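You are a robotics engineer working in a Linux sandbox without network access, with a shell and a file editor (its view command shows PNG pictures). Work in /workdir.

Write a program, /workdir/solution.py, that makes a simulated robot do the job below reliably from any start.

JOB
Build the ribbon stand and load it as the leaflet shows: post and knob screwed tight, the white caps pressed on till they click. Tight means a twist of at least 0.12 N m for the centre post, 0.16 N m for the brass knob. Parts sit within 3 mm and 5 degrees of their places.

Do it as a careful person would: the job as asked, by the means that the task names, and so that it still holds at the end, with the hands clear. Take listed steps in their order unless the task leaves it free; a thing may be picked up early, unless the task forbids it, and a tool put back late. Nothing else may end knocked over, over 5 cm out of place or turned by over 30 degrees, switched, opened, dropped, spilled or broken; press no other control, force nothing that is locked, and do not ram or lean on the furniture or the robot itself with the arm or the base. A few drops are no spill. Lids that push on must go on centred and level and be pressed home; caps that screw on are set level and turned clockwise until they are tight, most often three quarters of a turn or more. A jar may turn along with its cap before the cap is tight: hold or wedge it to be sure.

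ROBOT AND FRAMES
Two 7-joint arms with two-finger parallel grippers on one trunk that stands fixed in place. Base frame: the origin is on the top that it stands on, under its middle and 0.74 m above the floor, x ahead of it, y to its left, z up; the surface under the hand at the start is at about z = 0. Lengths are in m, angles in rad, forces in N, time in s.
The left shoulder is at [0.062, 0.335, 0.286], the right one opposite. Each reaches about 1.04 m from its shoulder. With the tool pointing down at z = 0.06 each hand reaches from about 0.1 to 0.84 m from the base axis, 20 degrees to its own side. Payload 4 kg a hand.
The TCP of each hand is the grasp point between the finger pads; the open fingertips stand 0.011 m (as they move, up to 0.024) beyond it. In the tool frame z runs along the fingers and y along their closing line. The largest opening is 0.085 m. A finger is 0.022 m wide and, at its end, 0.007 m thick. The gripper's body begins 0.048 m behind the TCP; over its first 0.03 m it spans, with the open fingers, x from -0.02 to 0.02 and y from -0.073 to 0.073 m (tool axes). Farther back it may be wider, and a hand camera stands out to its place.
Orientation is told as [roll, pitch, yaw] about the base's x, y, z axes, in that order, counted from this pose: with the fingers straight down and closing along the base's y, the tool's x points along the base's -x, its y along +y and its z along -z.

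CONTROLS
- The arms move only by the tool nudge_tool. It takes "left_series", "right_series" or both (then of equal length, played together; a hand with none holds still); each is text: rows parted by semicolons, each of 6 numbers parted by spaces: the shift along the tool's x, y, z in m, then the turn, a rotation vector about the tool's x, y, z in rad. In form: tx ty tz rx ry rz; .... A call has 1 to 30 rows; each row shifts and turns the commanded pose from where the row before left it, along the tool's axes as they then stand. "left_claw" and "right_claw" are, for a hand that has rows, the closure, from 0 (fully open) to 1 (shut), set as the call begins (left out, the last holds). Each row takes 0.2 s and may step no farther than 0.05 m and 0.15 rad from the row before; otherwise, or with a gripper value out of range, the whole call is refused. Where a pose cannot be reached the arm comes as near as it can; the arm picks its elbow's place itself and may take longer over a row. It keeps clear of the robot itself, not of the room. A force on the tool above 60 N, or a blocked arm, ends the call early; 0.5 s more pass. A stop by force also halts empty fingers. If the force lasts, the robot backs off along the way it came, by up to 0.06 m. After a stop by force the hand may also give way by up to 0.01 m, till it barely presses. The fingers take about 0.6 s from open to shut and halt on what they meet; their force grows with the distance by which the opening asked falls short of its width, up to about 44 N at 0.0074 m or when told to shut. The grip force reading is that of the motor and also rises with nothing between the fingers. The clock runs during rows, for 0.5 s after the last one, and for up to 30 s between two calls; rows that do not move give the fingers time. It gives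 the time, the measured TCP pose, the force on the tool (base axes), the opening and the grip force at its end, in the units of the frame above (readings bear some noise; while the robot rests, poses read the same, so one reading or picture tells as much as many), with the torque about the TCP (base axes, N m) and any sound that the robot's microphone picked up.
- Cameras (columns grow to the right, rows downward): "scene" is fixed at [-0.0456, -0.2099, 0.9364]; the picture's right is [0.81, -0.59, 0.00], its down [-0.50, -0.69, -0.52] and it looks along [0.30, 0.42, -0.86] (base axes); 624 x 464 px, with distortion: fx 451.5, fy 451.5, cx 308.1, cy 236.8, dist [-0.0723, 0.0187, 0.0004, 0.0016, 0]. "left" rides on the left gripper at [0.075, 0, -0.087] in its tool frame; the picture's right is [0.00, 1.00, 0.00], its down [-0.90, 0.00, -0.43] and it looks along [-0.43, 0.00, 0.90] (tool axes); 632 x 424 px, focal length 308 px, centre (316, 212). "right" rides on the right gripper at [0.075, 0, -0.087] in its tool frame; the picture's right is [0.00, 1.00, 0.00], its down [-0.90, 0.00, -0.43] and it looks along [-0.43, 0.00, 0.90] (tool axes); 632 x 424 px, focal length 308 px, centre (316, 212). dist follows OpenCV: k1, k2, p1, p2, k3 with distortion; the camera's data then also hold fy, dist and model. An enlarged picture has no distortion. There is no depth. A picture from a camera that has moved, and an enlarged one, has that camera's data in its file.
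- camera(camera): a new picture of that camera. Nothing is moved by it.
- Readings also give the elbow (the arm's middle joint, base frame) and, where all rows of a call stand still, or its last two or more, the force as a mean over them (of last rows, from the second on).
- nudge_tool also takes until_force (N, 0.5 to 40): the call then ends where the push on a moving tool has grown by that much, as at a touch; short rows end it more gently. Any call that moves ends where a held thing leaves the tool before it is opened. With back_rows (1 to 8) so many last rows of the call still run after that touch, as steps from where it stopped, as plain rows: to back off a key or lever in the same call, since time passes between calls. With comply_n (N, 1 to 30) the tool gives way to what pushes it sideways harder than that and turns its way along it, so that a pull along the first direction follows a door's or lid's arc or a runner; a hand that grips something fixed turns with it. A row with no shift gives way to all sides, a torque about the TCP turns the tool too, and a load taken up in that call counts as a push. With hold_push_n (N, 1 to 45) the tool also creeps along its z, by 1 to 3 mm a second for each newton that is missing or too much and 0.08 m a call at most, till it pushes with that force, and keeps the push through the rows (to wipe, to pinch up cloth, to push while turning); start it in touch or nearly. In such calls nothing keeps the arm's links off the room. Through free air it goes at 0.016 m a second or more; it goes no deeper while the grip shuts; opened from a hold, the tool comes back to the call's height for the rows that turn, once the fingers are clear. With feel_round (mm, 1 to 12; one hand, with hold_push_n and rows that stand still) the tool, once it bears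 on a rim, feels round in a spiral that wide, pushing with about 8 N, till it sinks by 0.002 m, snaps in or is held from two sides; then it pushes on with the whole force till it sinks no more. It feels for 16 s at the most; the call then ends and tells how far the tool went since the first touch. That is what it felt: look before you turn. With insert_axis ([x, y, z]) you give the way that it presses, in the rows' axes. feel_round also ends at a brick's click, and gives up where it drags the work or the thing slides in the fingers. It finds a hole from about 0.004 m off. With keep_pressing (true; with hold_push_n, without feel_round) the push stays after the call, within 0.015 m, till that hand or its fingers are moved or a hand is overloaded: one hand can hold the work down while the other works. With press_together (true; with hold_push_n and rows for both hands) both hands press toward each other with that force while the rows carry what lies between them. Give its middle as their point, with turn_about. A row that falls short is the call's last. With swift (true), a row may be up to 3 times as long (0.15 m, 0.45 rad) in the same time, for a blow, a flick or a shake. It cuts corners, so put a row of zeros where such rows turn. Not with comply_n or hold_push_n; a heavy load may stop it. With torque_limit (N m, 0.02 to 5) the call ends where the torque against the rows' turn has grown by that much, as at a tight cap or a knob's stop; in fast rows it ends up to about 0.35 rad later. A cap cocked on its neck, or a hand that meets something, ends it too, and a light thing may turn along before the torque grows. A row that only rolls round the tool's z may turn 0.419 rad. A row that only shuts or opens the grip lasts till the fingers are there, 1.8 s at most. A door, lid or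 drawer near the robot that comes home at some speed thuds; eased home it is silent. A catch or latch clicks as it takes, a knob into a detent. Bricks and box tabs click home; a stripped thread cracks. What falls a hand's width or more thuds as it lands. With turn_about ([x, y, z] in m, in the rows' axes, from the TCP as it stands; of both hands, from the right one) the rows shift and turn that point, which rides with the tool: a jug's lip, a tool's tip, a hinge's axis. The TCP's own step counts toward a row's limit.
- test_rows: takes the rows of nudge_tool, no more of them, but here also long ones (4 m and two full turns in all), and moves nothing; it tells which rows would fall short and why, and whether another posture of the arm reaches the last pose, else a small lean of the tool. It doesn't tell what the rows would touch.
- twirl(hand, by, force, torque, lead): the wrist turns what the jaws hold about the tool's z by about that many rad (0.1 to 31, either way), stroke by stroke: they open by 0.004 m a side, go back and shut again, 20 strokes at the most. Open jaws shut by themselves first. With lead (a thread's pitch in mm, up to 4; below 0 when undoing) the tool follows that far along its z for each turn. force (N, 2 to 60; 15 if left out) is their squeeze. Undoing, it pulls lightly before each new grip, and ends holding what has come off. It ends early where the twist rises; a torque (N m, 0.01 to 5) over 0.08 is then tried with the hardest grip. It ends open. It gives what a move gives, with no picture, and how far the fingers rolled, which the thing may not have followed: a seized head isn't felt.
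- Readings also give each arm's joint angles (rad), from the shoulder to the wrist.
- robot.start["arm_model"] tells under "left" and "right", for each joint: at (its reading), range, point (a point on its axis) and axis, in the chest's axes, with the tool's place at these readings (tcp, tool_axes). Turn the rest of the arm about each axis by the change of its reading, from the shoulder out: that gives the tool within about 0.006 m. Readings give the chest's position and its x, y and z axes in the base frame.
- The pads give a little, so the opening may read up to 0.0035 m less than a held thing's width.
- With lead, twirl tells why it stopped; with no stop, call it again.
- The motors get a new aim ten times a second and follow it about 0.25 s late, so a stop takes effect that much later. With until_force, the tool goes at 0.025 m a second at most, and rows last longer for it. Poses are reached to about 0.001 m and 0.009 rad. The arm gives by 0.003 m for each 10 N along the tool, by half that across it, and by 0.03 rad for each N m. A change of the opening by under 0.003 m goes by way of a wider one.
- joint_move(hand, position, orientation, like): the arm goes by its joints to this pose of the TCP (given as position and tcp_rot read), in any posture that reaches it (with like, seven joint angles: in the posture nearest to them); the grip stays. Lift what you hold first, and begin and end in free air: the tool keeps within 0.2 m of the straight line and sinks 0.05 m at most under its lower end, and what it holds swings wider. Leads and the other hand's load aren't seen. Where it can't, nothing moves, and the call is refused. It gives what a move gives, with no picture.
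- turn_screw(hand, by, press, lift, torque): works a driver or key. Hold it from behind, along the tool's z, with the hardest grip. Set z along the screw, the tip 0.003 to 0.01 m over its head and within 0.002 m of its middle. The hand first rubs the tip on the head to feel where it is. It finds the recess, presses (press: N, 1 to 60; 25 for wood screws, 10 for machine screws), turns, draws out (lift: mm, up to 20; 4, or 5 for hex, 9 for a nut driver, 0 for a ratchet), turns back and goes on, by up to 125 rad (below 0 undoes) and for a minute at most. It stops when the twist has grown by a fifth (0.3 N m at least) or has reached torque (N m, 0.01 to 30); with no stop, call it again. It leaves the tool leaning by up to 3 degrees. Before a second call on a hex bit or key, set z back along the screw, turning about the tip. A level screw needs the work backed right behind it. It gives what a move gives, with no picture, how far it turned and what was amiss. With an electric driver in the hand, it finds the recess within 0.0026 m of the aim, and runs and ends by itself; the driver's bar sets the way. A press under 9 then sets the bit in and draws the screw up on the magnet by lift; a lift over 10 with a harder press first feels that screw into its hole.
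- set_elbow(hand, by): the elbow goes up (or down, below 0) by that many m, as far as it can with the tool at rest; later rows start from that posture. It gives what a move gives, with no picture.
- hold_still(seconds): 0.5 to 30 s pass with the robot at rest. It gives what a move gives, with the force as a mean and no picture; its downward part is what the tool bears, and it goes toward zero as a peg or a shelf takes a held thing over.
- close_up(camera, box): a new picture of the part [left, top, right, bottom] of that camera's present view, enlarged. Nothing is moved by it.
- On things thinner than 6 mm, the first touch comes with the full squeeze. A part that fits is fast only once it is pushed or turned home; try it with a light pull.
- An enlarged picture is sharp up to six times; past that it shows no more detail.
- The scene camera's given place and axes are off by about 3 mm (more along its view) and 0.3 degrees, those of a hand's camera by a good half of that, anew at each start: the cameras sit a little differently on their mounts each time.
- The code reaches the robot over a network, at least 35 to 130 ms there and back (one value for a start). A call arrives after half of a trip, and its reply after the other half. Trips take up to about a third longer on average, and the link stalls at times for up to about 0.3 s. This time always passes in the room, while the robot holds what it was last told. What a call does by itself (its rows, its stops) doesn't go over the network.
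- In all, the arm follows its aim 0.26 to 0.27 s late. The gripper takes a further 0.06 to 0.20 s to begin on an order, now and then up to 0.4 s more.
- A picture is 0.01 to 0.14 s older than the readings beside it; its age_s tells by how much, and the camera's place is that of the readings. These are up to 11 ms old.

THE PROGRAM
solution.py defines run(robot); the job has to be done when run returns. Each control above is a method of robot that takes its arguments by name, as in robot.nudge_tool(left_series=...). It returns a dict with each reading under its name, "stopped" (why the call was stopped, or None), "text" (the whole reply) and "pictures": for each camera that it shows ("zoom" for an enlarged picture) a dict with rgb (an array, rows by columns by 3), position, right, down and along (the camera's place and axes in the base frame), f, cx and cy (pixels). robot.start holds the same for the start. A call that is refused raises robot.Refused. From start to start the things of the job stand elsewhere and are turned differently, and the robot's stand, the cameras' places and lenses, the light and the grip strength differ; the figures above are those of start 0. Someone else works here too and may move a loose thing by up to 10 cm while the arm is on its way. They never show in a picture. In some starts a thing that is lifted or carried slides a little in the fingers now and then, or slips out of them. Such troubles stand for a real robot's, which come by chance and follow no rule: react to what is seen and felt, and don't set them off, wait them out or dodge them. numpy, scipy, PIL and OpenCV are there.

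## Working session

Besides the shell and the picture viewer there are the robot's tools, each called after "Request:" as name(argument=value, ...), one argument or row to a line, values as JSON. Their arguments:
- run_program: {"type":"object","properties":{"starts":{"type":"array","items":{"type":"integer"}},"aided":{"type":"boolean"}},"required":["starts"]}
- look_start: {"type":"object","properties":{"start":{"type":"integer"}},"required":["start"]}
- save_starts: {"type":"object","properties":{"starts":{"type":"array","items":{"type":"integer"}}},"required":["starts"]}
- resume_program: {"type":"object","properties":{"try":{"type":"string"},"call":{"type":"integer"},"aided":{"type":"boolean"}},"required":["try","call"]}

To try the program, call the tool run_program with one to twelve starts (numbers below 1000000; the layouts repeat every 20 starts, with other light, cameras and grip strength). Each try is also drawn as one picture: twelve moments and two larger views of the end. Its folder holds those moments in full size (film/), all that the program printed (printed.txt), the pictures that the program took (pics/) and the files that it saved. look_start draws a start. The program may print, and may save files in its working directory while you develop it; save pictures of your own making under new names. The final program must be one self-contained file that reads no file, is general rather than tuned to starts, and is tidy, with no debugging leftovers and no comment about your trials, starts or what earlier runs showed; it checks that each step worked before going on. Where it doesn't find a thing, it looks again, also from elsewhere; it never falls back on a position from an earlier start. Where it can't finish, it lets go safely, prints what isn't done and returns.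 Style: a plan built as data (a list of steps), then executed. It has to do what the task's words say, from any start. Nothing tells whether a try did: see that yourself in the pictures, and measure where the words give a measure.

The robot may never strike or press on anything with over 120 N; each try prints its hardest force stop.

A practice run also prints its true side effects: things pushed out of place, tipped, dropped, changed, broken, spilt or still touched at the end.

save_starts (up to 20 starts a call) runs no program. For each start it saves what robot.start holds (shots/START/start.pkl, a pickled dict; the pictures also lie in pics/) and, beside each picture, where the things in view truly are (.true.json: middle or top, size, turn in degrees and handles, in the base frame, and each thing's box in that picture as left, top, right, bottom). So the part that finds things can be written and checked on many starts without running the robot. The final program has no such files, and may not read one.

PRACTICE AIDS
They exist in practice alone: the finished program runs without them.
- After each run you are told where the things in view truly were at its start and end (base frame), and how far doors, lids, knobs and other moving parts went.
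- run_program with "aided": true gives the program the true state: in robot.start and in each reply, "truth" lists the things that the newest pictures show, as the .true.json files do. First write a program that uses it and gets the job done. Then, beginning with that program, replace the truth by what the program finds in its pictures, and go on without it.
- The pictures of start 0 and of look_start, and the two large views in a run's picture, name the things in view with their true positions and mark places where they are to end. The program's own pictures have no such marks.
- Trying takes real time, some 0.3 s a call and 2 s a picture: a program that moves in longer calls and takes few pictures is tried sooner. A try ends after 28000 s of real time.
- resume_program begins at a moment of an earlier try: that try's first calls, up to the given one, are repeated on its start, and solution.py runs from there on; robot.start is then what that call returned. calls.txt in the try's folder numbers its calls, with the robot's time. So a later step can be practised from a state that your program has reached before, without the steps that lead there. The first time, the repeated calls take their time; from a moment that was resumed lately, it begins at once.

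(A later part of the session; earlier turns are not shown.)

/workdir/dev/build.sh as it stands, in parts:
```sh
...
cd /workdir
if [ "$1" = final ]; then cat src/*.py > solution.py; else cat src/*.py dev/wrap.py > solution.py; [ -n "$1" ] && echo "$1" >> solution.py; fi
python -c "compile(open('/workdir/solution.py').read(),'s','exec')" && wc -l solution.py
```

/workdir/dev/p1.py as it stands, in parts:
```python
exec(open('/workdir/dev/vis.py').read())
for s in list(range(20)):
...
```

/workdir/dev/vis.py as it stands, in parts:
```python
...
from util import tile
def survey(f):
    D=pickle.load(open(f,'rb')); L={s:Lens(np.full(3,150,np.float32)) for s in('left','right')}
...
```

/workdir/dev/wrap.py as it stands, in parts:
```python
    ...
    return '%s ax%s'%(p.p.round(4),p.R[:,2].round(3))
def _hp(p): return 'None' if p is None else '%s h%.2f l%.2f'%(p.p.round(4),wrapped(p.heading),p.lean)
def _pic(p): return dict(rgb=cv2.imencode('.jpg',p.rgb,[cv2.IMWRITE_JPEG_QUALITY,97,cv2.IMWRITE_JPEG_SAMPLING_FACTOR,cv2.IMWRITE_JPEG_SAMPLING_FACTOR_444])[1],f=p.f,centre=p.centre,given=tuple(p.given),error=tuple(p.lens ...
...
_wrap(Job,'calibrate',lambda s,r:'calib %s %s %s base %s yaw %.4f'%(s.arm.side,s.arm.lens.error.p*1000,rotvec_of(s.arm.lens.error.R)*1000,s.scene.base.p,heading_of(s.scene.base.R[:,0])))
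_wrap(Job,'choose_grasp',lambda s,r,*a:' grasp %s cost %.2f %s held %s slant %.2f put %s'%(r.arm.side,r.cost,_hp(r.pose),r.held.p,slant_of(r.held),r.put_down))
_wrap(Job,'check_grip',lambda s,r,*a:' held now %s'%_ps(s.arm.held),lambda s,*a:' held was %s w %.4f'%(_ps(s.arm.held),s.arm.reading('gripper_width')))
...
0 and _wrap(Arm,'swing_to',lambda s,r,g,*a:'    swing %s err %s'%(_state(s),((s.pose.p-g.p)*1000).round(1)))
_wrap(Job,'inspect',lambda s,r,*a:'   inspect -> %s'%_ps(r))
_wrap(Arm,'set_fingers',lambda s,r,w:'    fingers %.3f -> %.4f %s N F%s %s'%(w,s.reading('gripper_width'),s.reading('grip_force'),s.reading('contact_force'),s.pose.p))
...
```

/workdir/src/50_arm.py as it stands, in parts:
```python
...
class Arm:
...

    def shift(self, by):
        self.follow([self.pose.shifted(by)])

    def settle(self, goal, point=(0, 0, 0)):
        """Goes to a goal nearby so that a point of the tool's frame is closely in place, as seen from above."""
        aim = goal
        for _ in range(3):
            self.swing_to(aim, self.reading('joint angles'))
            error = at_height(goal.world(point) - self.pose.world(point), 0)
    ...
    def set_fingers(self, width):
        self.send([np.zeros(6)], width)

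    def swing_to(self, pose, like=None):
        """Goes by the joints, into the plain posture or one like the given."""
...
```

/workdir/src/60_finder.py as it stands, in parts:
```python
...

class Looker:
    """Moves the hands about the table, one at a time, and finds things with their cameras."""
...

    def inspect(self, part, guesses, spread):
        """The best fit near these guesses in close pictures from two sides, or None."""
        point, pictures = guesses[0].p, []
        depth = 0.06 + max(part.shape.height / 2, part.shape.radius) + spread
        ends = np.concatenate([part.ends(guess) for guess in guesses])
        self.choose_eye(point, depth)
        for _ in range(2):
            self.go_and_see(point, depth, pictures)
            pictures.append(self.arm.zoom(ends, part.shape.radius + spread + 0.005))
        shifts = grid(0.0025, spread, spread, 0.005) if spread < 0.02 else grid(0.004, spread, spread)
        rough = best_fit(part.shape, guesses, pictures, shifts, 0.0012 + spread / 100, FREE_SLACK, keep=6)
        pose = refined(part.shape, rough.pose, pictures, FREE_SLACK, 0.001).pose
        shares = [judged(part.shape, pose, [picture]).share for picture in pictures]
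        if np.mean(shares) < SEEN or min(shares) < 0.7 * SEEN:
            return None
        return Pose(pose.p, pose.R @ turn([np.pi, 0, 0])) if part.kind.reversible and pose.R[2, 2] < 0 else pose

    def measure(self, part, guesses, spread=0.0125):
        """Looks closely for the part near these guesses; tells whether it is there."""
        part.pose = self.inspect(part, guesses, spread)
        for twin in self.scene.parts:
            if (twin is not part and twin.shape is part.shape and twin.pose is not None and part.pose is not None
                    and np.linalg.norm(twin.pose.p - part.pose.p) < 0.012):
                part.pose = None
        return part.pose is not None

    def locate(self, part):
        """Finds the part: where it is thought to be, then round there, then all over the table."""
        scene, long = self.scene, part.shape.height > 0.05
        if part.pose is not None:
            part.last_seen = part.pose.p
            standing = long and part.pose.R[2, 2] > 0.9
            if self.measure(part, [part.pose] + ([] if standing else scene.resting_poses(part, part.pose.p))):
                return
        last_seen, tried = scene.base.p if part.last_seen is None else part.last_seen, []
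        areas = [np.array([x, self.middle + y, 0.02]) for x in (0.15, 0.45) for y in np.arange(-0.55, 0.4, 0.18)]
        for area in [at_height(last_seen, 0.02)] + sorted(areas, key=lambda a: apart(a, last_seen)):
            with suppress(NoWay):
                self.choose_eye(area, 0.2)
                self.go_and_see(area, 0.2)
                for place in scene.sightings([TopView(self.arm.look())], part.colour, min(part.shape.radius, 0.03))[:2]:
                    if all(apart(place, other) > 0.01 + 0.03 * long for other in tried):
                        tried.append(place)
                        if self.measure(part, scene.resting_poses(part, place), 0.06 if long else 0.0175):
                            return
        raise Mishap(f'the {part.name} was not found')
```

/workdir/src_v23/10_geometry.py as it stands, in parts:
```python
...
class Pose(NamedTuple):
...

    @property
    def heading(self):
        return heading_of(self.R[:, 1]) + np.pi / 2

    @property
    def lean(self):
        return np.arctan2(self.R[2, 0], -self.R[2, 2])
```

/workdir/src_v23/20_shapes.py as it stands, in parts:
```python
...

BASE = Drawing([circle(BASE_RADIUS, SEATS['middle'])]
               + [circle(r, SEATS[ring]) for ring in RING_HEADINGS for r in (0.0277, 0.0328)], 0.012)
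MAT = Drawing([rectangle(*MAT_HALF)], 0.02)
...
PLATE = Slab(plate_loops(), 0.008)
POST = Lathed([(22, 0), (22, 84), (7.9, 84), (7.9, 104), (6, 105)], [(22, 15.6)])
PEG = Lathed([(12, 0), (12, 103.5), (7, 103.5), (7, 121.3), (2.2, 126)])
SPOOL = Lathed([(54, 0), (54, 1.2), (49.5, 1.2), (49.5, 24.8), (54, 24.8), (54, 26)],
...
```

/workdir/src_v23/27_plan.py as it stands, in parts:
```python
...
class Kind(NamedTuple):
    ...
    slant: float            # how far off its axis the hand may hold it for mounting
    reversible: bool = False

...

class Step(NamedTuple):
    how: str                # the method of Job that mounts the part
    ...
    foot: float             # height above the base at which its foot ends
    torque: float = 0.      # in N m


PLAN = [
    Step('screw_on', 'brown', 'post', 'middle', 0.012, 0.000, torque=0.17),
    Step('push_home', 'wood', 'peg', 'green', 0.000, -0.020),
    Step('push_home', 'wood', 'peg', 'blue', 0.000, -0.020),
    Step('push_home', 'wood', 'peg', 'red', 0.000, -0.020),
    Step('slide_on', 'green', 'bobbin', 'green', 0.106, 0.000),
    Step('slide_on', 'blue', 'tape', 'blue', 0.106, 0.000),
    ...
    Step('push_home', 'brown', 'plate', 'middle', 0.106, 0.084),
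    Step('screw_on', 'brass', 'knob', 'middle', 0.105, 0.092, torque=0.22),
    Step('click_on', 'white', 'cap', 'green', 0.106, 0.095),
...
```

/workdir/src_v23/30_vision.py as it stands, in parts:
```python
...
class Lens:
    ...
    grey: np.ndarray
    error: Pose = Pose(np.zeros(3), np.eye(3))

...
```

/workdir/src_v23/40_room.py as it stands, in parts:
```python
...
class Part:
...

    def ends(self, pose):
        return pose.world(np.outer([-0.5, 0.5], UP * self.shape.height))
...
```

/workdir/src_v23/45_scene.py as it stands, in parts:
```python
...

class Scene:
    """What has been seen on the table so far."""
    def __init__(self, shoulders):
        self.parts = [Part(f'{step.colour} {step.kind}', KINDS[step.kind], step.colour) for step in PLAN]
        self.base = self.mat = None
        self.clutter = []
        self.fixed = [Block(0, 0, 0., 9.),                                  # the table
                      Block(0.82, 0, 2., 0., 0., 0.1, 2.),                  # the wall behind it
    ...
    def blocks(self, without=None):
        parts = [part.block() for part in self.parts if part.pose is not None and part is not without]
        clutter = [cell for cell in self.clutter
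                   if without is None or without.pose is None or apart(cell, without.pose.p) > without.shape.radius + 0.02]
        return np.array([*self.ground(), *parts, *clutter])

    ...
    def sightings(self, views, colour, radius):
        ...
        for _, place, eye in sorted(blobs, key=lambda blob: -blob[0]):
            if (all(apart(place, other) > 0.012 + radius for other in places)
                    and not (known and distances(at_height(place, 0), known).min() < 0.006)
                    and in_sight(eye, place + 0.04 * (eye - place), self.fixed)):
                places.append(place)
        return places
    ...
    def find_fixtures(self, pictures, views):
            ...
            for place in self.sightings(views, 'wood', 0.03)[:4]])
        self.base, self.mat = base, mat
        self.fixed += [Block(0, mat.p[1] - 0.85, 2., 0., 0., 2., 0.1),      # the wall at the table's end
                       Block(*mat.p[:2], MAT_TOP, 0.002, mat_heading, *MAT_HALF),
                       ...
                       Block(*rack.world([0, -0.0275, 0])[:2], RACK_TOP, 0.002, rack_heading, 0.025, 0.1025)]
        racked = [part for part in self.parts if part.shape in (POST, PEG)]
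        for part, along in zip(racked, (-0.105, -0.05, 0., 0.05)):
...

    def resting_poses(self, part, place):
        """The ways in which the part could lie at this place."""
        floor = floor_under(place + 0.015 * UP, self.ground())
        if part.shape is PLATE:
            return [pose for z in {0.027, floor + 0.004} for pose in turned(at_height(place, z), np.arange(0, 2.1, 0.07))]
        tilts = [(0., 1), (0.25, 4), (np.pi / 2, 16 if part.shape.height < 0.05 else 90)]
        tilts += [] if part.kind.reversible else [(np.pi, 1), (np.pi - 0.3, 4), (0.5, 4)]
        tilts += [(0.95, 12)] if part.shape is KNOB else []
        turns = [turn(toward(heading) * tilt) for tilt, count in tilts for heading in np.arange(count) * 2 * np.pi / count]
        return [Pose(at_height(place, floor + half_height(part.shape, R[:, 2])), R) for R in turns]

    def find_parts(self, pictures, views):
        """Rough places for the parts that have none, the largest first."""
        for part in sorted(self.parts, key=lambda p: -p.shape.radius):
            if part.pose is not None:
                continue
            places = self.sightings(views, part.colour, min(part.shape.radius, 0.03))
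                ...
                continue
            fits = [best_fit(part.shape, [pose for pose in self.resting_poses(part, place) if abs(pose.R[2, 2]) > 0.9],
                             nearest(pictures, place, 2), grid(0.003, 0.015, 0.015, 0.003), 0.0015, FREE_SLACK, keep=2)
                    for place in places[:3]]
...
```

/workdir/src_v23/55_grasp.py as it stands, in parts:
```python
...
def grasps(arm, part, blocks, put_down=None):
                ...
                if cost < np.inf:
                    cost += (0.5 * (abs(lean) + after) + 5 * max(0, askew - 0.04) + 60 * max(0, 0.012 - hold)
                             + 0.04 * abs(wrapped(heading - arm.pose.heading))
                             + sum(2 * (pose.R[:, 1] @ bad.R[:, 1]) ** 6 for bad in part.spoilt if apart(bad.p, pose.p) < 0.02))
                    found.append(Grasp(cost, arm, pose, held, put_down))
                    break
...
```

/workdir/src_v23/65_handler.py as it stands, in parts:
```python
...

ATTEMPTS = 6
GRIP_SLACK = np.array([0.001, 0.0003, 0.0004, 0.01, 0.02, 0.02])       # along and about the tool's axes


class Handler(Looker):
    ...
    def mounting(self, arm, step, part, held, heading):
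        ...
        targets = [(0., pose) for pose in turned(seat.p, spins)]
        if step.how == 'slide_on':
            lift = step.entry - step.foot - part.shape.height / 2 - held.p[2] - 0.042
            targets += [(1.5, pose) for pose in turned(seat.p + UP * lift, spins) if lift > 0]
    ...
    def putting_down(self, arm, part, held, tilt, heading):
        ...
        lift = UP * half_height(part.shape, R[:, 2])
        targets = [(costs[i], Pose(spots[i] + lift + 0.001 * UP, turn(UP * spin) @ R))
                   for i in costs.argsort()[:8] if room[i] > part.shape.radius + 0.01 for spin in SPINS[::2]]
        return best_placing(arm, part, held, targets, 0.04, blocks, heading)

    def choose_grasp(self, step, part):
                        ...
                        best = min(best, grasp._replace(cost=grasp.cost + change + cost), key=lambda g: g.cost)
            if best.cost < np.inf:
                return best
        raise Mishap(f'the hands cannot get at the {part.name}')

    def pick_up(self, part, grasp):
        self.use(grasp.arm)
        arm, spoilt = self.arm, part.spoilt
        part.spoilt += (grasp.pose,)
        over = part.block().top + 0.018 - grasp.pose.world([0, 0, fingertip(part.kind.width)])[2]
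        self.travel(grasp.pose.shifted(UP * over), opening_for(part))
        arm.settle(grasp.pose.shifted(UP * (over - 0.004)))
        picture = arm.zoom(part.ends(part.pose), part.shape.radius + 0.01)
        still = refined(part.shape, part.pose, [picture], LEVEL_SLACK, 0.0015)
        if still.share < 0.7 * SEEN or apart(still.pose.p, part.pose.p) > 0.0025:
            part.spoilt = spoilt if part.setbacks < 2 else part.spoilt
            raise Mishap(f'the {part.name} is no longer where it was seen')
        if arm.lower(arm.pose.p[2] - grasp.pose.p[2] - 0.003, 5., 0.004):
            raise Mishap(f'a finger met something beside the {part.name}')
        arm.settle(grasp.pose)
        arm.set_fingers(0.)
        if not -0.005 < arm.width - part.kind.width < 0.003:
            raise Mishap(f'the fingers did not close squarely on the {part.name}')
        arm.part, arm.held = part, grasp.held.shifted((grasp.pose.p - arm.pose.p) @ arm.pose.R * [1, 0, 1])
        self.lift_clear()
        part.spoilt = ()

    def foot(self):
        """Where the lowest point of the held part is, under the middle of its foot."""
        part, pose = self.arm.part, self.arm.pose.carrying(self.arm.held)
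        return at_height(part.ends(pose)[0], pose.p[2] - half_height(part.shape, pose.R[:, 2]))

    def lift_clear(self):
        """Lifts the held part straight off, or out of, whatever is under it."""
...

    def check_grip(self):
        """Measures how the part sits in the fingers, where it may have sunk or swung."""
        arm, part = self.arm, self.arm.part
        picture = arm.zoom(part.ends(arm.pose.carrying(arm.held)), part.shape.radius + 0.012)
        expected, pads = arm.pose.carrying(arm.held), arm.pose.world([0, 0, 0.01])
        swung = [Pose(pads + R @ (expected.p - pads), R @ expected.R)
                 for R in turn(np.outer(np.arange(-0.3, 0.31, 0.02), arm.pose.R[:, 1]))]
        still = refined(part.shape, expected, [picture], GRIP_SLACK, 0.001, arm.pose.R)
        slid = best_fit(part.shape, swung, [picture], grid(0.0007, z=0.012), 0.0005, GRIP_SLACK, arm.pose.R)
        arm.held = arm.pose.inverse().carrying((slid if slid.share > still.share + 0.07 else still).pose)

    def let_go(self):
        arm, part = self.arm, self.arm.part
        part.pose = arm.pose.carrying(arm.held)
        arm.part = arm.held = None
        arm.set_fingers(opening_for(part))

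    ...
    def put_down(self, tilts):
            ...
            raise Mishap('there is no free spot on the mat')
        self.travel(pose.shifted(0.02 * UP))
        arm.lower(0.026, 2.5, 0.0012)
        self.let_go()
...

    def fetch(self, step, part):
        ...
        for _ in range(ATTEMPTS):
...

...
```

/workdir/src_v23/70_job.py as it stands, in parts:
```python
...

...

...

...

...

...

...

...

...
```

```bash
cd /workdir; cat > tmp/e.py <<'E'
exec(open('/workdir/dev/ed.py').read())
sub('20','''BASE = Drawing([circle(BASE_RADIUS, SEATS['middle'])]
               + [circle(r, SEATS[ring]) for ring in RING_HEADINGS for r in (0.0277, 0.0328)], 0.012)''','''BASE = Drawing([circle(BASE_RADIUS, 0.0007 * UP)]
               + [circle(r, SEATS[ring] + 0.0007 * UP) for ring in RING_HEADINGS for r in (0.0277, 0.0328)], 0.012)''')
sub('20','''POST = Lathed([(22, 0), (22, 84), (7.9, 84), (7.9, 104), (6, 105)], [(22, 15.6)])
PEG = Lathed([(12, 0), (12, 103.5), (7, 103.5), (7, 121.3), (2.2, 126)])''','''POST = Lathed([(21.8, 0), (21.8, 83.8), (7.7, 83.8), (7.7, 104), (6, 105)], [(21.8, 15.8)])
PEG = Lathed([(11.9, 0), (11.9, 103.5), (6.9, 103.5), (6.9, 121.8), (2.4, 126)], blunt=[3])''')
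s=open('/workdir/src/27_plan.py').read()
a,b=s.index('    reversible: bool'),s.index('class Step')
s=s[:a]+'''    clarity: float          # the share of its edges that a picture usually shows
    reversible: bool = False


KINDS = {'post': Kind(POST, 0.022, 0.055, 0.06, 0.55),
         'peg': Kind(PEG, 0.012, 0.080, 0.85, 0.4),
         'spool': Kind(SPOOL, 0.054, 0.019, 0.7, 0.6, True),
         'tape': Kind(TAPE, 0.048, 0.019, 0.7, 0.6, True),
         'bobbin': Kind(BOBBIN, 0.043, 0.019, 0.7, 0.55, True),
         'plate': Kind(PLATE, 0.028, 0.008, 0.2, 0.55, True),
         'knob': Kind(KNOB, 0.030, 0.014, 0.06, 0.55),
         'cap': Kind(CAP, 0.020, 0.010, 0.55, 0.52)}


'''+s[b:]
s=s.replace("'push_home'","'slide_on'").replace('torque=0.17','torque=0.15, extra=0.28').replace('torque=0.22','torque=0.21')
s=s.replace("'slide_on'","'slide_home'")
s=s.replace("    torque: float = 0.      # in N m\n","    torque: float = 0.      # the twist, in N m, that must be reached\n    extra: float = 0.       # a higher twist, so that screwing on a later part does not turn this one\n")
open('/workdir/src/27_plan.py','w').write(s)

# ---- room / scene
sub('40','''    def ends(self, pose):''','''    @property
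    def is_long(self):
        return self.shape in (POST, PEG)

    @property
    def is_roll(self):
        return self.shape in (SPOOL, TAPE, BOBBIN)

    def ends(self, pose):''')
sub('45','''        self.base = self.mat = None
''','''        self.base = self.mat = None
        self.table = Block(0.33, 0, 1., 0., 0., 0.4, 1.)
''')
sub('45','''        clutter = [cell for cell in self.clutter
                   if without is None or without.pose is None or apart(cell, without.pose.p) > without.shape.radius + 0.02]
''','''        clutter = [cell for cell in self.clutter if without is None or without.pose is None
                   or apart(cell, without.pose.p) > without.shape.radius + 0.02]
''')
sub('45','''            if (all(apart(place, other) > 0.012 + radius for other in places)
                    and not (known and distances(at_height(place, 0), known).min() < 0.006)
                    and in_sight(eye, place + 0.04 * (eye - place), self.fixed)):''','''            if (all(apart(place, other) > 0.012 + radius for other in places)
                    and distances(place, [self.table]).item() < 0
                    and not (known and distances(at_height(place, 0), known).min() < 0.004)
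                    and in_sight(eye, place + 0.04 * (eye - place), self.fixed + known)):''')
sub('45','''        self.base, self.mat = base, mat
''','''        self.base, self.mat, self.table = base, mat, self.table._replace(y=base.p[1] - 0.14, half_y=0.64)
''')
sub('45','if part.shape in (POST, PEG)]','if part.is_long]')
func('45','resting_poses','''
    def resting_poses(self, part, place):
        """The ways in which the part could lie at this place."""
        floors = sorted({floor_under(place + 0.015 * UP + aside, self.ground()) for aside in grid(0.012, 0.012, 0.012)})
        if part.shape is PLATE:
            return [pose for z in {0.023, *floors}
                    for pose in turned(at_height(place, z + 0.004), np.arange(0, 2.1, 0.07))]
        tilts = [(0., 1), (0.25, 4)]
        if part.is_long:
            tilts += [(np.pi / 2 + slope, 90) for slope in (0, 0.2, -0.2)]
        else:
            tilts += [(np.pi / 2, 28)] + [(0.97, 20)] * (part.shape is KNOB)
        tilts += [] if part.kind.reversible else [(np.pi, 1), (np.pi - 0.3, 4), (0.5, 6)]
        return [Pose(at_height(place, floor + half_height(part.shape, R[:, 2])), R)
                for floor in floors for R in tilted(tilts)]
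''')
sub('45','''class Scene:''','''def tilted(tilts):
    """Rotations by each (tilt, count): by that tilt, to that many sides."""
    return [turn(toward(2 * np.pi * i / count) * tilt) for tilt, count in tilts for i in range(count)]


ALL_TILTS = tilted([(tilt, 1 + int(21 * np.sin(tilt))) for tilt in np.linspace(0, np.pi, 11)])


class Scene:''')
sub('45','''            fits = [best_fit(part.shape, [pose for pose in self.resting_poses(part, place) if abs(pose.R[2, 2]) > 0.9],
''','''            fits = [best_fit(part.shape, [pose for pose in self.resting_poses(part, place) if abs(pose.R[2, 2]) > 0.9],
''')

# ---- looking
func('60','inspect','''
    def inspect(self, part, guesses, spread):
        """The part's pose near these guesses, from close pictures, and how clearly it shows (about 1 if it is there).

        It is seen from two sides, and from up to four where that leaves doubt.
        """
        point, pictures, shape = guesses[0].p, [], part.shape
        depth = 0.06 + max(shape.height / 2, shape.radius) + spread
        ends = np.concatenate([part.ends(guess) for guess in guesses])
        step, keep = (0.004, 12) if spread > 0.02 else (0.002, 40 if shape.radius < 0.02 else 6)

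        def view():
            self.go_and_see(point, depth, pictures)
            pictures.append(self.arm.zoom(ends, shape.radius + spread + 0.005))

        self.choose_eye(point, depth)
        view()
        for views in (2, 3, 4):
            view()
            fit = best_fit(shape, guesses, pictures, grid(step, spread, spread), step / 2, FREE_SLACK, keep=keep)
            if views > 2 and shape is not PLATE:
                askew = best_fit(shape, [Pose(fit.pose.p, R) for R in ALL_TILTS], pictures,
                                 grid(0.002, 0.006, 0.006, 0.008), 0.001, FREE_SLACK, keep=keep)
                fit = max(fit, askew, key=lambda f: f.support)
            pose, _, share = refined(shape, fit.pose, pictures, FREE_SLACK, 0.001)
            clarity = share / (LYING_CLARITY if part.is_long and pose.R[2, 2] < 0.9 else part.kind.clarity)
            if not 0.4 < clarity < 0.85 - 0.1 * (views - 2):
                break
        if part.kind.reversible and pose.R[2, 2] < 0:
            pose = Pose(pose.p, pose.R @ turn([np.pi, 0, 0]))
        return pose, clarity
''')
func('60','measure','''
    def measure(self, part, guesses, spread=0.012, needed=0.5):
        """Looks closely for the part near these guesses; tells whether it is there."""
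        pose, clarity = self.inspect(part, guesses, spread)
        twins = [twin.pose for twin in self.scene.parts if twin is not part and twin.shape is part.shape]
        taken = any(twin is not None and np.linalg.norm(twin.p - pose.p) < 0.012 for twin in twins)
        part.pose = pose if clarity >= needed and not taken else None
        return part.pose is not None
''')
func('60','locate','''
    def locate(self, part):
        """Finds the part: where it is thought to be, then round there, then all over the table."""
        if part.pose is not None:
            part.last_seen = part.pose.p
            standing = part.is_long and part.pose.R[2, 2] > 0.9
            if self.measure(part, [part.pose] + ([] if standing else self.scene.resting_poses(part, part.pose.p))):
                return
        if not self.search(part, 0.7 if part.setbacks % 3 < 2 else 0.55):
            raise Mishap(f'the {part.name} was not found')

    def search(self, part, needed):
        scene, tried = self.scene, []
        last_seen = at_height(scene.base.p if part.last_seen is None else part.last_seen, 0.02)
        around = last_seen + 0.1 * toward(np.arange(3) * 2.1 + part.setbacks)
        areas = [np.array([x, self.middle + y, 0.02]) for x in (0.15, 0.45) for y in np.arange(-0.55, 0.4, 0.18)]
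        for area in [last_seen, *around, *sorted(areas, key=lambda a: apart(a, last_seen))]:
            with suppress(NoWay):
                self.choose_eye(area, 0.2)
                self.go_and_see(area, 0.2)
                for place in scene.sightings([TopView(self.arm.look())], part.colour, min(part.shape.radius, 0.03))[:2]:
                    if all(apart(place, other) > 0.01 + 0.03 * part.is_long for other in tried):
                        tried.append(place)
                        if self.measure(part, scene.resting_poses(part, place), 0.018 + 0.042 * part.is_long, needed):
                            return True
        return False
''')
sub('60','''class Looker:''','''LYING_CLARITY = 0.65        # the share of a lying post's or peg's edges that a picture usually shows


class Looker:''')

# ---- handling
sub('65','ATTEMPTS = 6\n','ATTEMPTS = 9\n')
sub('65','''# along and about the tool's axes
''','''# along and about the tool's axes
SLIDE_SLACK = np.array([0.001, 0.0003, 0.002, 0.01, 0.05, 0.02])
''')
sub('65',"        if step.how == 'slide_on':\n","        if part.is_roll:\n")
sub('65','''        targets = [(costs[i], Pose(spots[i] + lift + 0.001 * UP, turn(UP * spin) @ R))
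                   for i in costs.argsort()[:8] if room[i] > part.shape.radius + 0.01 for spin in SPINS[::2]]
''','''        targets = [(costs[i] + 500 * gap, Pose(spots[i] + lift + (0.001 + gap) * UP, turn(UP * spin) @ R))
                   for gap in (0., 0.003, 0.01) for i in costs.argsort()[:8] for spin in SPINS[::2]
                   if room[i] > part.shape.radius + np.hypot(*R[:2, 2]) * part.shape.height / 2 + 0.005]
''')
func('65','check_grip','''
    def check_grip(self):
        """Measures how the part sits in the fingers, where it may have sunk or swung; tells whether that is clear."""
        arm, shape = self.arm, self.arm.part.shape
        size = max(shape.height / 2, min(shape.radius, 0.03))
        picture = arm.zoom(arm.part.ends(arm.pose.carrying(arm.held)), shape.radius + 0.008 + 0.3 * size)
        expected, pads, axes = arm.pose.carrying(arm.held), arm.pose.world([0, 0, 0.01]), arm.pose.R
        swung = [Pose(pads + R @ (expected.p - pads) - 0.4 * size * UP, R @ expected.R)
                 for R in turn(np.outer(np.arange(-0.6, 0.61, 0.0012 / size), axes[:, 1]))]
        still = refined(shape, expected, [picture], GRIP_SLACK, 0.001, axes)
        sunk, astray = (best_fit(shape, swung, [picture], shifts, 0.0007, SLIDE_SLACK, axes, keep=10) for shifts in
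                        (grid(0.0008, z=0.5 * size), grid(0.0015, 0.3 * size, 0, 0.5 * size) @ axes.T))
        fit, _ = max(zip((still, sunk, astray), (0., 0.1, 0.18)), key=lambda entry: entry[0].share - entry[1])
        arm.held = arm.pose.inverse().carrying(fit.pose)
        return fit.share > (0.15 if shape is CAP else 0.55 * arm.part.kind.clarity)
''')
sub('65','''        self.travel(pose.shifted(0.02 * UP))
        arm.lower(0.026, 2.5, 0.0012)''','''        self.travel(pose.shifted(0.02 * UP))
        arm.lower(0.035, 2.5, 0.0012)''')
sub('65','''            if best.cost < np.inf:
                return best
        raise Mishap(f'the hands cannot get at the {part.name}')
''','''            if best.cost < np.inf:
                return best
        return None

    def push_free(self, part):
        """Pushes a part that the fingers cannot get round out into the open, with a shut hand."""
        axis, options = part.pose.R[:, 2], []
        low = part.pose.p[2] - half_height(part.shape, axis) + 0.004
        for arm, way in product(self.arms, toward(heading_of(axis) + SPINS[::2])):
            blocks = self.blocks(arm, part)
            before, *after = (gaps(part.pose.shifted(way * PUSH * share), part.balls(ORIGIN),
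                                   blocks[blocks[:, 2] > low]).min() for share in (0, 0.5, 1))
            if min(after) < min(before - 0.001, 0.003):
                continue
            behind = at_height(part.pose.p - way * (half_height(part.shape, way @ part.pose.R) + 0.019), low)
            for spin, lean in product(SPINS[::6], LEANS):
                R = attitude(heading_of(way) + spin, lean)
                poses = [Pose(behind + 0.011 * abs(lean) * UP - fingertip(0.) * R[:, 2] + shift, R)
                         for shift in (0.03 * UP, 0 * UP, way * PUSH)]
                cost = sum(arm.strain(pose) + crowding(pose, hand_balls(0.), blocks) for pose in poses)
                options.append((cost + abs(lean) - 100 * min(after[-1], 0.03), arm, poses))
        cost, arm, poses = min(options, key=lambda option: option[0], default=(np.inf, None, None))
        if cost == np.inf:
            raise Mishap(f'the hands cannot get at the {part.name}')
        self.use(arm)
        self.travel(poses[0], 0.)
        if not arm.lower(0.03, 4., 0.003):
            arm.feel(poses[2].p - poses[1].p, 6., 0.002)
            part.pose = part.pose.shifted(0.75 * at_height(arm.pose.p - poses[1].p, 0))
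            arm.shift(0.1 * (poses[1].p - arm.pose.p))
        self.withdraw(part)
''')
sub('65','ATTEMPTS = 9\n','ATTEMPTS = 9\nPUSH = 0.04                 # how far a hand goes to push a part free\n')
sub('10','''    @property
    def lean(self):
        return np.arctan2(self.R[2, 0], -self.R[2, 2])
''','''
ORIGIN = Pose(np.zeros(3), np.eye(3))
''')
sub('30','error: Pose = Pose(np.zeros(3), np.eye(3))','error: Pose = ORIGIN')
func('65','fetch','''
    def fetch(self, step, part):
        """Ends with the located part in a hand, held so that it can be mounted."""
        for _ in range(ATTEMPTS):
            grasp = self.choose_grasp(step, part)
            if grasp is None:
                self.push_free(part)
            else:
                self.pick_up(part, grasp)
                if grasp.put_down is None:
                    return
                self.put_down([grasp.put_down])
            self.locate(part)
        raise Mishap(f'the {part.name} could not be stood upright')
''')
sub('65','''        arm.settle(grasp.pose.shifted(UP * (over - 0.004)))
''','')
sub('65','still.share < 0.7 * SEEN or','still.share < 0.42 * part.kind.clarity or')
func('50','lower','''
    def feel(self, by, force, step):
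        """Goes straight until it meets that force; tells whether it did."""
        count = int(np.linalg.norm(by) / step) + 1
        return bool(self.send([np.r_[by @ self.pose.R / count, 0, 0, 0]] * count, until_force=force))

    def lower(self, depth, force, step=0.0015):
        return self.feel(-UP * max(depth, 0), force, step)
''')
func('50','follow','''
    def shift(self, by):
        """Moves in a straight line through free air."""
        goal, count = self.pose.p + by, int(np.linalg.norm(by) / 0.02) + 1
        stopped = self.send([np.r_[by @ self.pose.R / count, 0, 0, 0]] * count)
        if stopped or np.linalg.norm(self.pose.p - goal) > 0.015:
            raise Mishap(stopped or 'the hand fell short of its aim')
''')
sub('50','''    def shift(self, by):
        self.follow([self.pose.shifted(by)])

''','')
func('50','send','''
    def send(self, rows, **options):
        for first in range(0, len(rows), 30):
            series = ';'.join(' '.join(f'{x:.6f}' for x in row) for row in rows[first:first + 30])
            stopped = self.call('nudge_tool', **{self.side + '_series': series}, **options)
            if stopped:
                return stopped
        return None
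''')
sub('50',"self.send([np.zeros(6)], width)","self.send([np.zeros(6)], **{self.side + '_claw': float(np.clip(1 - width / OPEN, 0, 1))})")

# ---- job
s=open('/workdir/src/70_job.py').read()
a,b=s.index('class Job(Handler):'),s.index('    def is_set_on')
s=s[:a]+'''class Job(Handler):
    def lined_up(self, step, height):
        """The hand's pose that has the held part's foot at this height over its seat, and the lowest such height."""
        arm = self.arm
        _, seated = self.mounting(arm, step, arm.part, arm.held, arm.pose.heading)
        if seated is None:
            raise Mishap(f'the {arm.part.name} sits too crooked in the fingers')
        lowest = arm.part.ends(seated.carrying(arm.held))[0, 2]
        return seated.shifted(UP * (height - lowest)), lowest

    def centre(self, step, height, offset=0.):
        arm = self.arm
        arm.settle(self.lined_up(step, height)[0].shifted(offset), arm.part.ends(arm.held)[0])

    def descend(self, step, short_by, offset):
        """Lowers the held part, by touch; tells whether its foot came within short_by of its end."""
        entry = BASE_TOP + step.entry
        _, lowest = self.lined_up(step, entry)
        self.centre(step, entry + 0.004, offset)
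        for _ in range(6):
            height = self.foot()[2]
            if height > lowest + 0.03:
                self.arm.lower(min(0.045, height - lowest - 0.005), 3., 0.003)
            else:
                self.arm.lower(height - lowest + 0.003 * (lowest < BASE_TOP + step.foot + 0.001), 3.)
                if self.foot()[2] < lowest + short_by:
                    return True
            if self.foot()[2] > entry - 0.0045:
                break
            self.centre(step, self.foot()[2] + 0.001)
        return False

    def engage(self, step, short_by):
        """Brings the held part onto its seat, feeling round for it if need be."""
        arm, part, entry, misses = self.arm, self.arm.part, BASE_TOP + step.entry, []
        self.travel(self.lined_up(step, entry + 0.02)[0])
        for _ in range(4):
            self.check_base()
            if not self.check_grip():
                raise Mishap(f'it is not clear how the {part.name} sits in the fingers')
            above, _ = self.lined_up(step, entry + 0.02)
            if apart(above.p, arm.pose.p) > 0.006 or abs(wrapped(above.heading - arm.pose.heading)) > 0.1:
                self.travel(above)
            for _ in range(1 if part.shape is PLATE else 3):
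                if self.descend(step, short_by, likeliest(misses)):
                    return
                misses.append(self.foot() - self.seat(step, part).p)
                arm.shift(UP * max(0.004, entry + 0.004 - self.foot()[2]))
                if self.foot()[2] > entry + 0.008:      # it met something early, so it has sunk in the fingers
                    break
            self.lift_clear()
        raise Mishap(f'the {part.name} does not go onto its seat')

'''+s[b:]
open('/workdir/src/70_job.py','w').write(s)
func('70','push_home','')
func('70','slide_on','''
    def slide_home(self, step, part):
        self.fetch(step, part)
        self.engage(step, 0.005)
        if part.is_roll and apart(self.foot(), self.seat(step, part).p) > 0.0008:
            self.centre(step, self.foot()[2] + 0.001)
        self.let_go()
        self.withdraw(part)
''')
func('70','screw_on','''
    def screw_on(self, step, part):
        if not self.is_set_on(step, part):
            self.fetch(step, part)
            self.engage(step, step.entry - step.foot - 0.0028)
            self.let_go()
            self.withdraw(part)
            self.locate(part)
            if not self.is_set_on(step, part):
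                raise Mishap(f'the {part.name} did not stay on its thread')
        self.reach_over(part, self.scene.base.p, part.ends(part.pose)[0, 2] + part.kind.grip - 0.007, opening_for(part))
        arm, stopped = self.arm, None
        for _ in range(4):
            stopped = stopped or arm.twirl(31., step.torque)
        if stopped and step.extra:
            arm.twirl(1.5, step.extra)
        self.withdraw(part)
        if 'rose to the torque' not in str(stopped):
            raise Mishap(f'the {part.name} did not come tight ({stopped})')
''')
sub('50','''    def swing_to(''','''    def twirl(self, by, torque):
        return self.call('twirl', hand=self.side, by=by, force=20., torque=torque, lead=THREAD_PITCH)

    def swing_to(''')
func('70','reach_over','''
    def reach_over(self, part, place, height, width):
        """Brings an empty hand straight down over a part that is set on, until its fingertips are at that height."""
        place = at_height(place, height + fingertip(width))
        poses = [Pose(place, attitude(self.arm.pose.heading + spin)) for spin in sorted(wrapped(SPINS), key=abs)]
        blocks = self.blocks(self.arm, part)
        pose = min(poses, key=lambda pose: self.arm.strain(pose) + crowding(pose, hand_balls(width), blocks))
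        self.travel(pose.shifted(UP * max(0.01, part.block().top + 0.015 - height)), width)
        if self.arm.lower(self.arm.pose.p[2] - place[2] - 0.002, 5., 0.003):
            raise Mishap(f'a finger met something beside the {part.name}')
        self.arm.settle(pose)
''')
sub('70','self.reach_over(part, part.block().top + 0.005, 0.)','self.reach_over(part, part.pose.p, part.block().top + 0.005, 0.)')
sub('70','''        if np.hypot(*off[:2]) > 0.0024 + 0.003 * bool(step.torque) or abs(off[2]) > 0.0022 or part.pose.R[2, 2] < np.cos(0.075):
''','''        aside = 0.0022 if part.is_roll else 0.005       # all but the rolls are centred by their seats
        if np.hypot(*off[:2]) > aside or abs(off[2]) > 0.0022 or part.pose.R[2, 2] < np.cos(0.08):
''')
sub('dev/wrap.py',"def _hp(p): return 'None' if p is None else '%s h%.2f l%.2f'%(p.p.round(4),wrapped(p.heading),p.lean)","Pose.lean=property(lambda s:np.arctan2(s.R[2,0],-s.R[2,2]))\ndef _hp(p): return 'None' if p is None else '%s h%.2f l%.2f'%(p.p.round(4),wrapped(p.heading),p.lean)")
sub('dev/wrap.py',"'   inspect -> %s'%_ps(r))","'   inspect -> %s clarity %.2f'%(_ps(r[0]),r[1]))")
sub('dev/wrap.py',"lambda s,r,*a:' grasp %s cost","lambda s,r,*a:'PRINT no grasp' if r is None else ' grasp %s cost")
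sub('dev/vis.py',"def survey(f):","Pose.lean=property(lambda s:np.arctan2(s.R[2,0],-s.R[2,2]))\ndef survey(f):")
E
python tmp/e.py; python dev/undef.py | grep -v "unused local"; tail -12 src/10_geometry.py
```

```text
unused globals {'rotvec_of', 'run'}
unused methods set()
long lines [1043]

    def inverse(self):
        return Pose(-self.p @ self.R, self.R.T)

    @property
    def heading(self):
        return heading_of(self.R[:, 1]) + np.pi / 2


ORIGIN = Pose(np.zeros(3), np.eye(3))
```

```bash
cd /workdir; cat > tmp/e.py <<'E'
exec(open('/workdir/dev/ed.py').read())
func('10','rotvec_of','')
for f in('dev/wrap.py','dev/vis.py'): sub(f,"Pose.lean=property","def rotvec_of(m): return Rotation.from_matrix(m).as_rotvec()\nPose.lean=property")
E
python tmp/e.py; cat src/*.py | sed -n 1039p; ls -t dev tmp | head -60 | tr '\n' ' '; echo; grep -l "choose_grasp" dev/*
```

```text
                             + sum(2 * (pose.R[:, 1] @ bad.R[:, 1]) ** 6 for bad in part.spoilt if apart(bad.p, pose.p) < 0.02))
dev: vis.py wrap.py c7.py c6.py p1.py c5.py c4.py c3.py c2.py c1.py lg.sh sum.sh slides.py e2.py undef.py e1.py shapefit.py ed.py build.sh t2.py t1.py lib0.py util.py  tmp: e.py m.png a.py scene119.pkl scene118.pkl scene116.pkl scene112.pkl scene110.pkl scene109.pkl scene108.pkl scene103.pkl scene101.pkl scene100.pkl ba.py leaf.py mont.py sc3.png sc2.png sc1.png sc0.png survey.py 
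dev/wrap.py
```

```bash
cd /workdir
cat > tmp/e.py <<'E'
exec(open('/workdir/dev/ed.py').read())
sub('55','''                    cost += (0.5 * (abs(lean) + after) + 5 * max(0, askew - 0.04) + 60 * max(0, 0.012 - hold)
                             + 0.04 * abs(wrapped(heading - arm.pose.heading))
                             + sum(2 * (pose.R[:, 1] @ bad.R[:, 1]) ** 6 for bad in part.spoilt if apart(bad.p, pose.p) < 0.02))
''','''                    failed = [bad.R[:, 1] for bad in part.spoilt if apart(bad.p, pose.p) < 0.02]
                    cost += (0.5 * (abs(lean) + after) + 5 * max(0, askew - 0.04) + 60 * max(0, 0.012 - hold)
                             + 0.04 * abs(wrapped(heading - arm.pose.heading))
                             + sum(2 * (pose.R[:, 1] @ closing) ** 6 for closing in failed))
''')
E
python tmp/e.py; cat > dev/mkscenes.py <<'E'
exec(open('/workdir/dev/vis.py').read())
out={}
for s in range(100,120):
    f=(glob.glob('/workdir/runs/015_start%d/survey.pkl'%s)+glob.glob('/workdir/runs/014_start%d/survey.pkl'%s)+glob.glob('/workdir/runs/01*_start%d/survey.pkl'%s))
    if not f: continue
    P,T=survey(f[0]); V=[TopView(p) for p in P]
    sc=Scene([np.array([0.062,0.335,0.286]),np.array([0.062,-0.335,0.286])]); sc.find_fixtures(P,V); sc.find_parts(P,V); sc.find_clutter(V)
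    out[s-100]=dict(base=tuple(sc.base),mat=tuple(sc.mat),fixed=[tuple(b) for b in sc.fixed],clutter=[tuple(b) for b in sc.clutter],parts=[(None if p.pose is None else tuple(p.pose),p.mounted) for p in sc.parts])
for s in (0,2,3,8,9,15,18,19):
    S=pickle.load(open(rundir(23,s)+'/states.pkl','rb')); out[s]=S[sorted(S)[0]]
for s in (5,13):
    S=pickle.load(open(rundir(19,s)+'/states.pkl','rb')); out[s]=S[sorted(S)[0]]
pickle.dump(out,open('/workdir/dev/scenes.pkl','wb')); print({k:sum(p[0] is None for p in v['parts']) for k,v in sorted(out.items())})
E
python dev/mkscenes.py
cat > dev/kin.py <<'E'
exec(open('/workdir/dev/vis.py').read())
SC=pickle.load(open('/workdir/dev/scenes.pkl','rb'))
class Fake:
    class Refused(Exception): pass
    def __init__(s,n): s.start=pickle.load(open('/workdir/shots/%d/start.pkl'%n,'rb')); s.r={k:v for k,v in s.start.items() if k!='pictures'}; s.t=0; s.n=0; s.r['stopped']=None
    def out(s,t,stopped=None): s.t+=t; s.n+=1; s.r['stopped']=stopped; return dict(s.r)
    def joint_move(s,hand,position,orientation,like):
        arm=getattr(s.job,hand); q=arm.posture(Pose(np.array(position),Rotation.from_euler('xyz',orientation).as_matrix()@DOWN))
        d=np.abs(q-s.r[hand+'_joint angles']).max(); s.r.update({hand+'_position':position,hand+'_tcp_rot':orientation,hand+'_joint angles':q}); return s.out(0.75+3.1*d)
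    def hold_still(s,seconds): return s.out(seconds)
    def twirl(s,**k): return s.out(0,'rose to the torque')
    def nudge_tool(s,**k):
        h='left' if 'left_series' in k else 'right'; arm=getattr(s.job,h); rows=np.array([r.split() for r in k[h+'_series'].split(';')],float)
        p=arm.pose.world(rows[:,:3].sum(0)); st=None
        if 'until_force' in k and arm.part is not None:
            f=s.job.foot(); fl=BASE_TOP+s.step.foot if apart(f,s.job.scene.base.p)<0.08 else MAT_TOP
            if f[2]+p[2]-arm.pose.p[2]<fl: p[2]=arm.pose.p[2]+fl-f[2]; st='force'; s.r['heard']='snap'
        s.r[h+'_position']=p; s.r[h+'_joint angles']=q=arm.posture(Pose(p,arm.pose.R))
        if q[3]>2.53 or q[3]<0.1 or abs(q[5])>2.04: print('   LIMIT',q.round(2))
        if h+'_claw' in k:
            w=OPEN*(1-k[h+'_claw'])
            if w==0 and sys._getframe(4).f_code.co_name=='pick_up': w=KINDS[s.step.kind].width
            s.r[h+'_gripper_width']=w
        return s.out(0.7+0.2*len(rows),st)
class FP:
    def __init__(s,arm): s.camera=arm.pose.carrying(CAMERA)
def _zoom(arm,*a): arm.call('hold_still',seconds=0.6); return FP(arm)
Arm.zoom=Arm.look=_zoom
best_fit=lambda shape,g,*a,**k: Fit(g[0],1,0.7)
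refined=lambda shape,g,*a,**k: Fit(g,1,0.7)
Job.check_grip=lambda s: True
Job.check_base=lambda s: None
def job_for(n):
    st=SC[n]; r=Fake(n); j=r.job=Job(r); sc=j.scene
    sc.base,sc.mat=Pose(*st['base']),Pose(*st['mat']); sc.fixed=[Block(*b) for b in st['fixed']]; sc.clutter=[Block(*b) for b in st.get('clutter',[])]
    for p,(pose,m) in zip(sc.parts,st['parts']): p.pose=None if pose is None else Pose(*pose)
    j.middle=sc.base.p[1]; j.arm=j.left
    for a in j.arms: a.swing_to(a.rest(j.middle))
    return j,r
EV=[]
def _ev(cls,name,f):
    g=getattr(cls,name)
    def h(s,*a,**k): EV.append(f(s,*a)); return g(s,*a,**k)
    setattr(cls,name,h)
_ev(Job,'put_down',lambda s,t:'put '+s.arm.part.name.split()[1]); _ev(Job,'push_free',lambda s,p:'PUSH '+p.name)
if __name__=='__main__' and 'FUZZ' not in globals():
  for n in map(int,sys.argv[1:]) if sys.argv[1:] else sorted(SC):
    j,r=job_for(n); t=time.time(); EV.clear()
    for r.step in PLAN:
        if all(p.pose is None for p in j.scene.parts if p.name==r.step.colour+' '+r.step.kind and not p.mounted): continue
        try: j.carry_out(r.step)
        except Mishap as m: print('FAIL',m); break
    j.leave(); print(n,'sim %.0f calls %d cpu %.0f'%(r.t,r.n,time.time()-t),EV,flush=True)
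E
python dev/kin.py 2>&1 | uniq -c | tail -50
```

```text
{0: 0, 1: 0, 2: 0, 3: 0, 5: 0, 8: 0, 9: 0, 10: 0, 12: 0, 13: 0, 15: 0, 16: 0, 18: 0, 19: 0}
      1 0 sim 878 calls 544 cpu 14 ['put knob', 'put cap']
      1 1 sim 899 calls 537 cpu 11 ['put knob']
      1 2 sim 828 calls 516 cpu 10 []
      1 3 sim 813 calls 519 cpu 9 []
      1 5 sim 863 calls 515 cpu 12 []
      1 8 sim 930 calls 543 cpu 11 ['put plate']
      1 9 sim 995 calls 593 cpu 15 ['put plate', 'put knob', 'put knob', 'put cap']
     11 Setback: the hands cannot get at the white cap.
      1 FAIL the white cap could not be mounted
      1 10 sim 967 calls 575 cpu 29 ['put plate', 'PUSH white cap', 'PUSH white cap', 'PUSH white cap', 'PUSH white cap', 'PUSH white cap', 'PUSH white cap', 'PUSH white cap', 'PUSH white cap', 'PUSH white cap', 'PUSH white cap', 'PUSH white cap']
      1 12 sim 1047 calls 571 cpu 17 ['put knob', 'put knob']
      1 13 sim 868 calls 514 cpu 16 []
      1 15 sim 949 calls 559 cpu 14 ['put plate']
     10 Setback: the hands cannot get at the white cap.
      1 FAIL the white cap could not be mounted
      1 16 sim 1026 calls 618 cpu 37 ['put knob', 'put knob', 'PUSH white cap', 'PUSH white cap', 'PUSH white cap', 'PUSH white cap', 'PUSH white cap', 'PUSH white cap', 'PUSH white cap', 'PUSH white cap', 'PUSH white cap', 'PUSH white cap']
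      1 18 sim 870 calls 531 cpu 16 ['put cap']
      1 19 sim 1079 calls 632 cpu 20 ['put cap', 'put cap', 'put cap', 'PUSH white cap', 'put cap', 'put cap']
```

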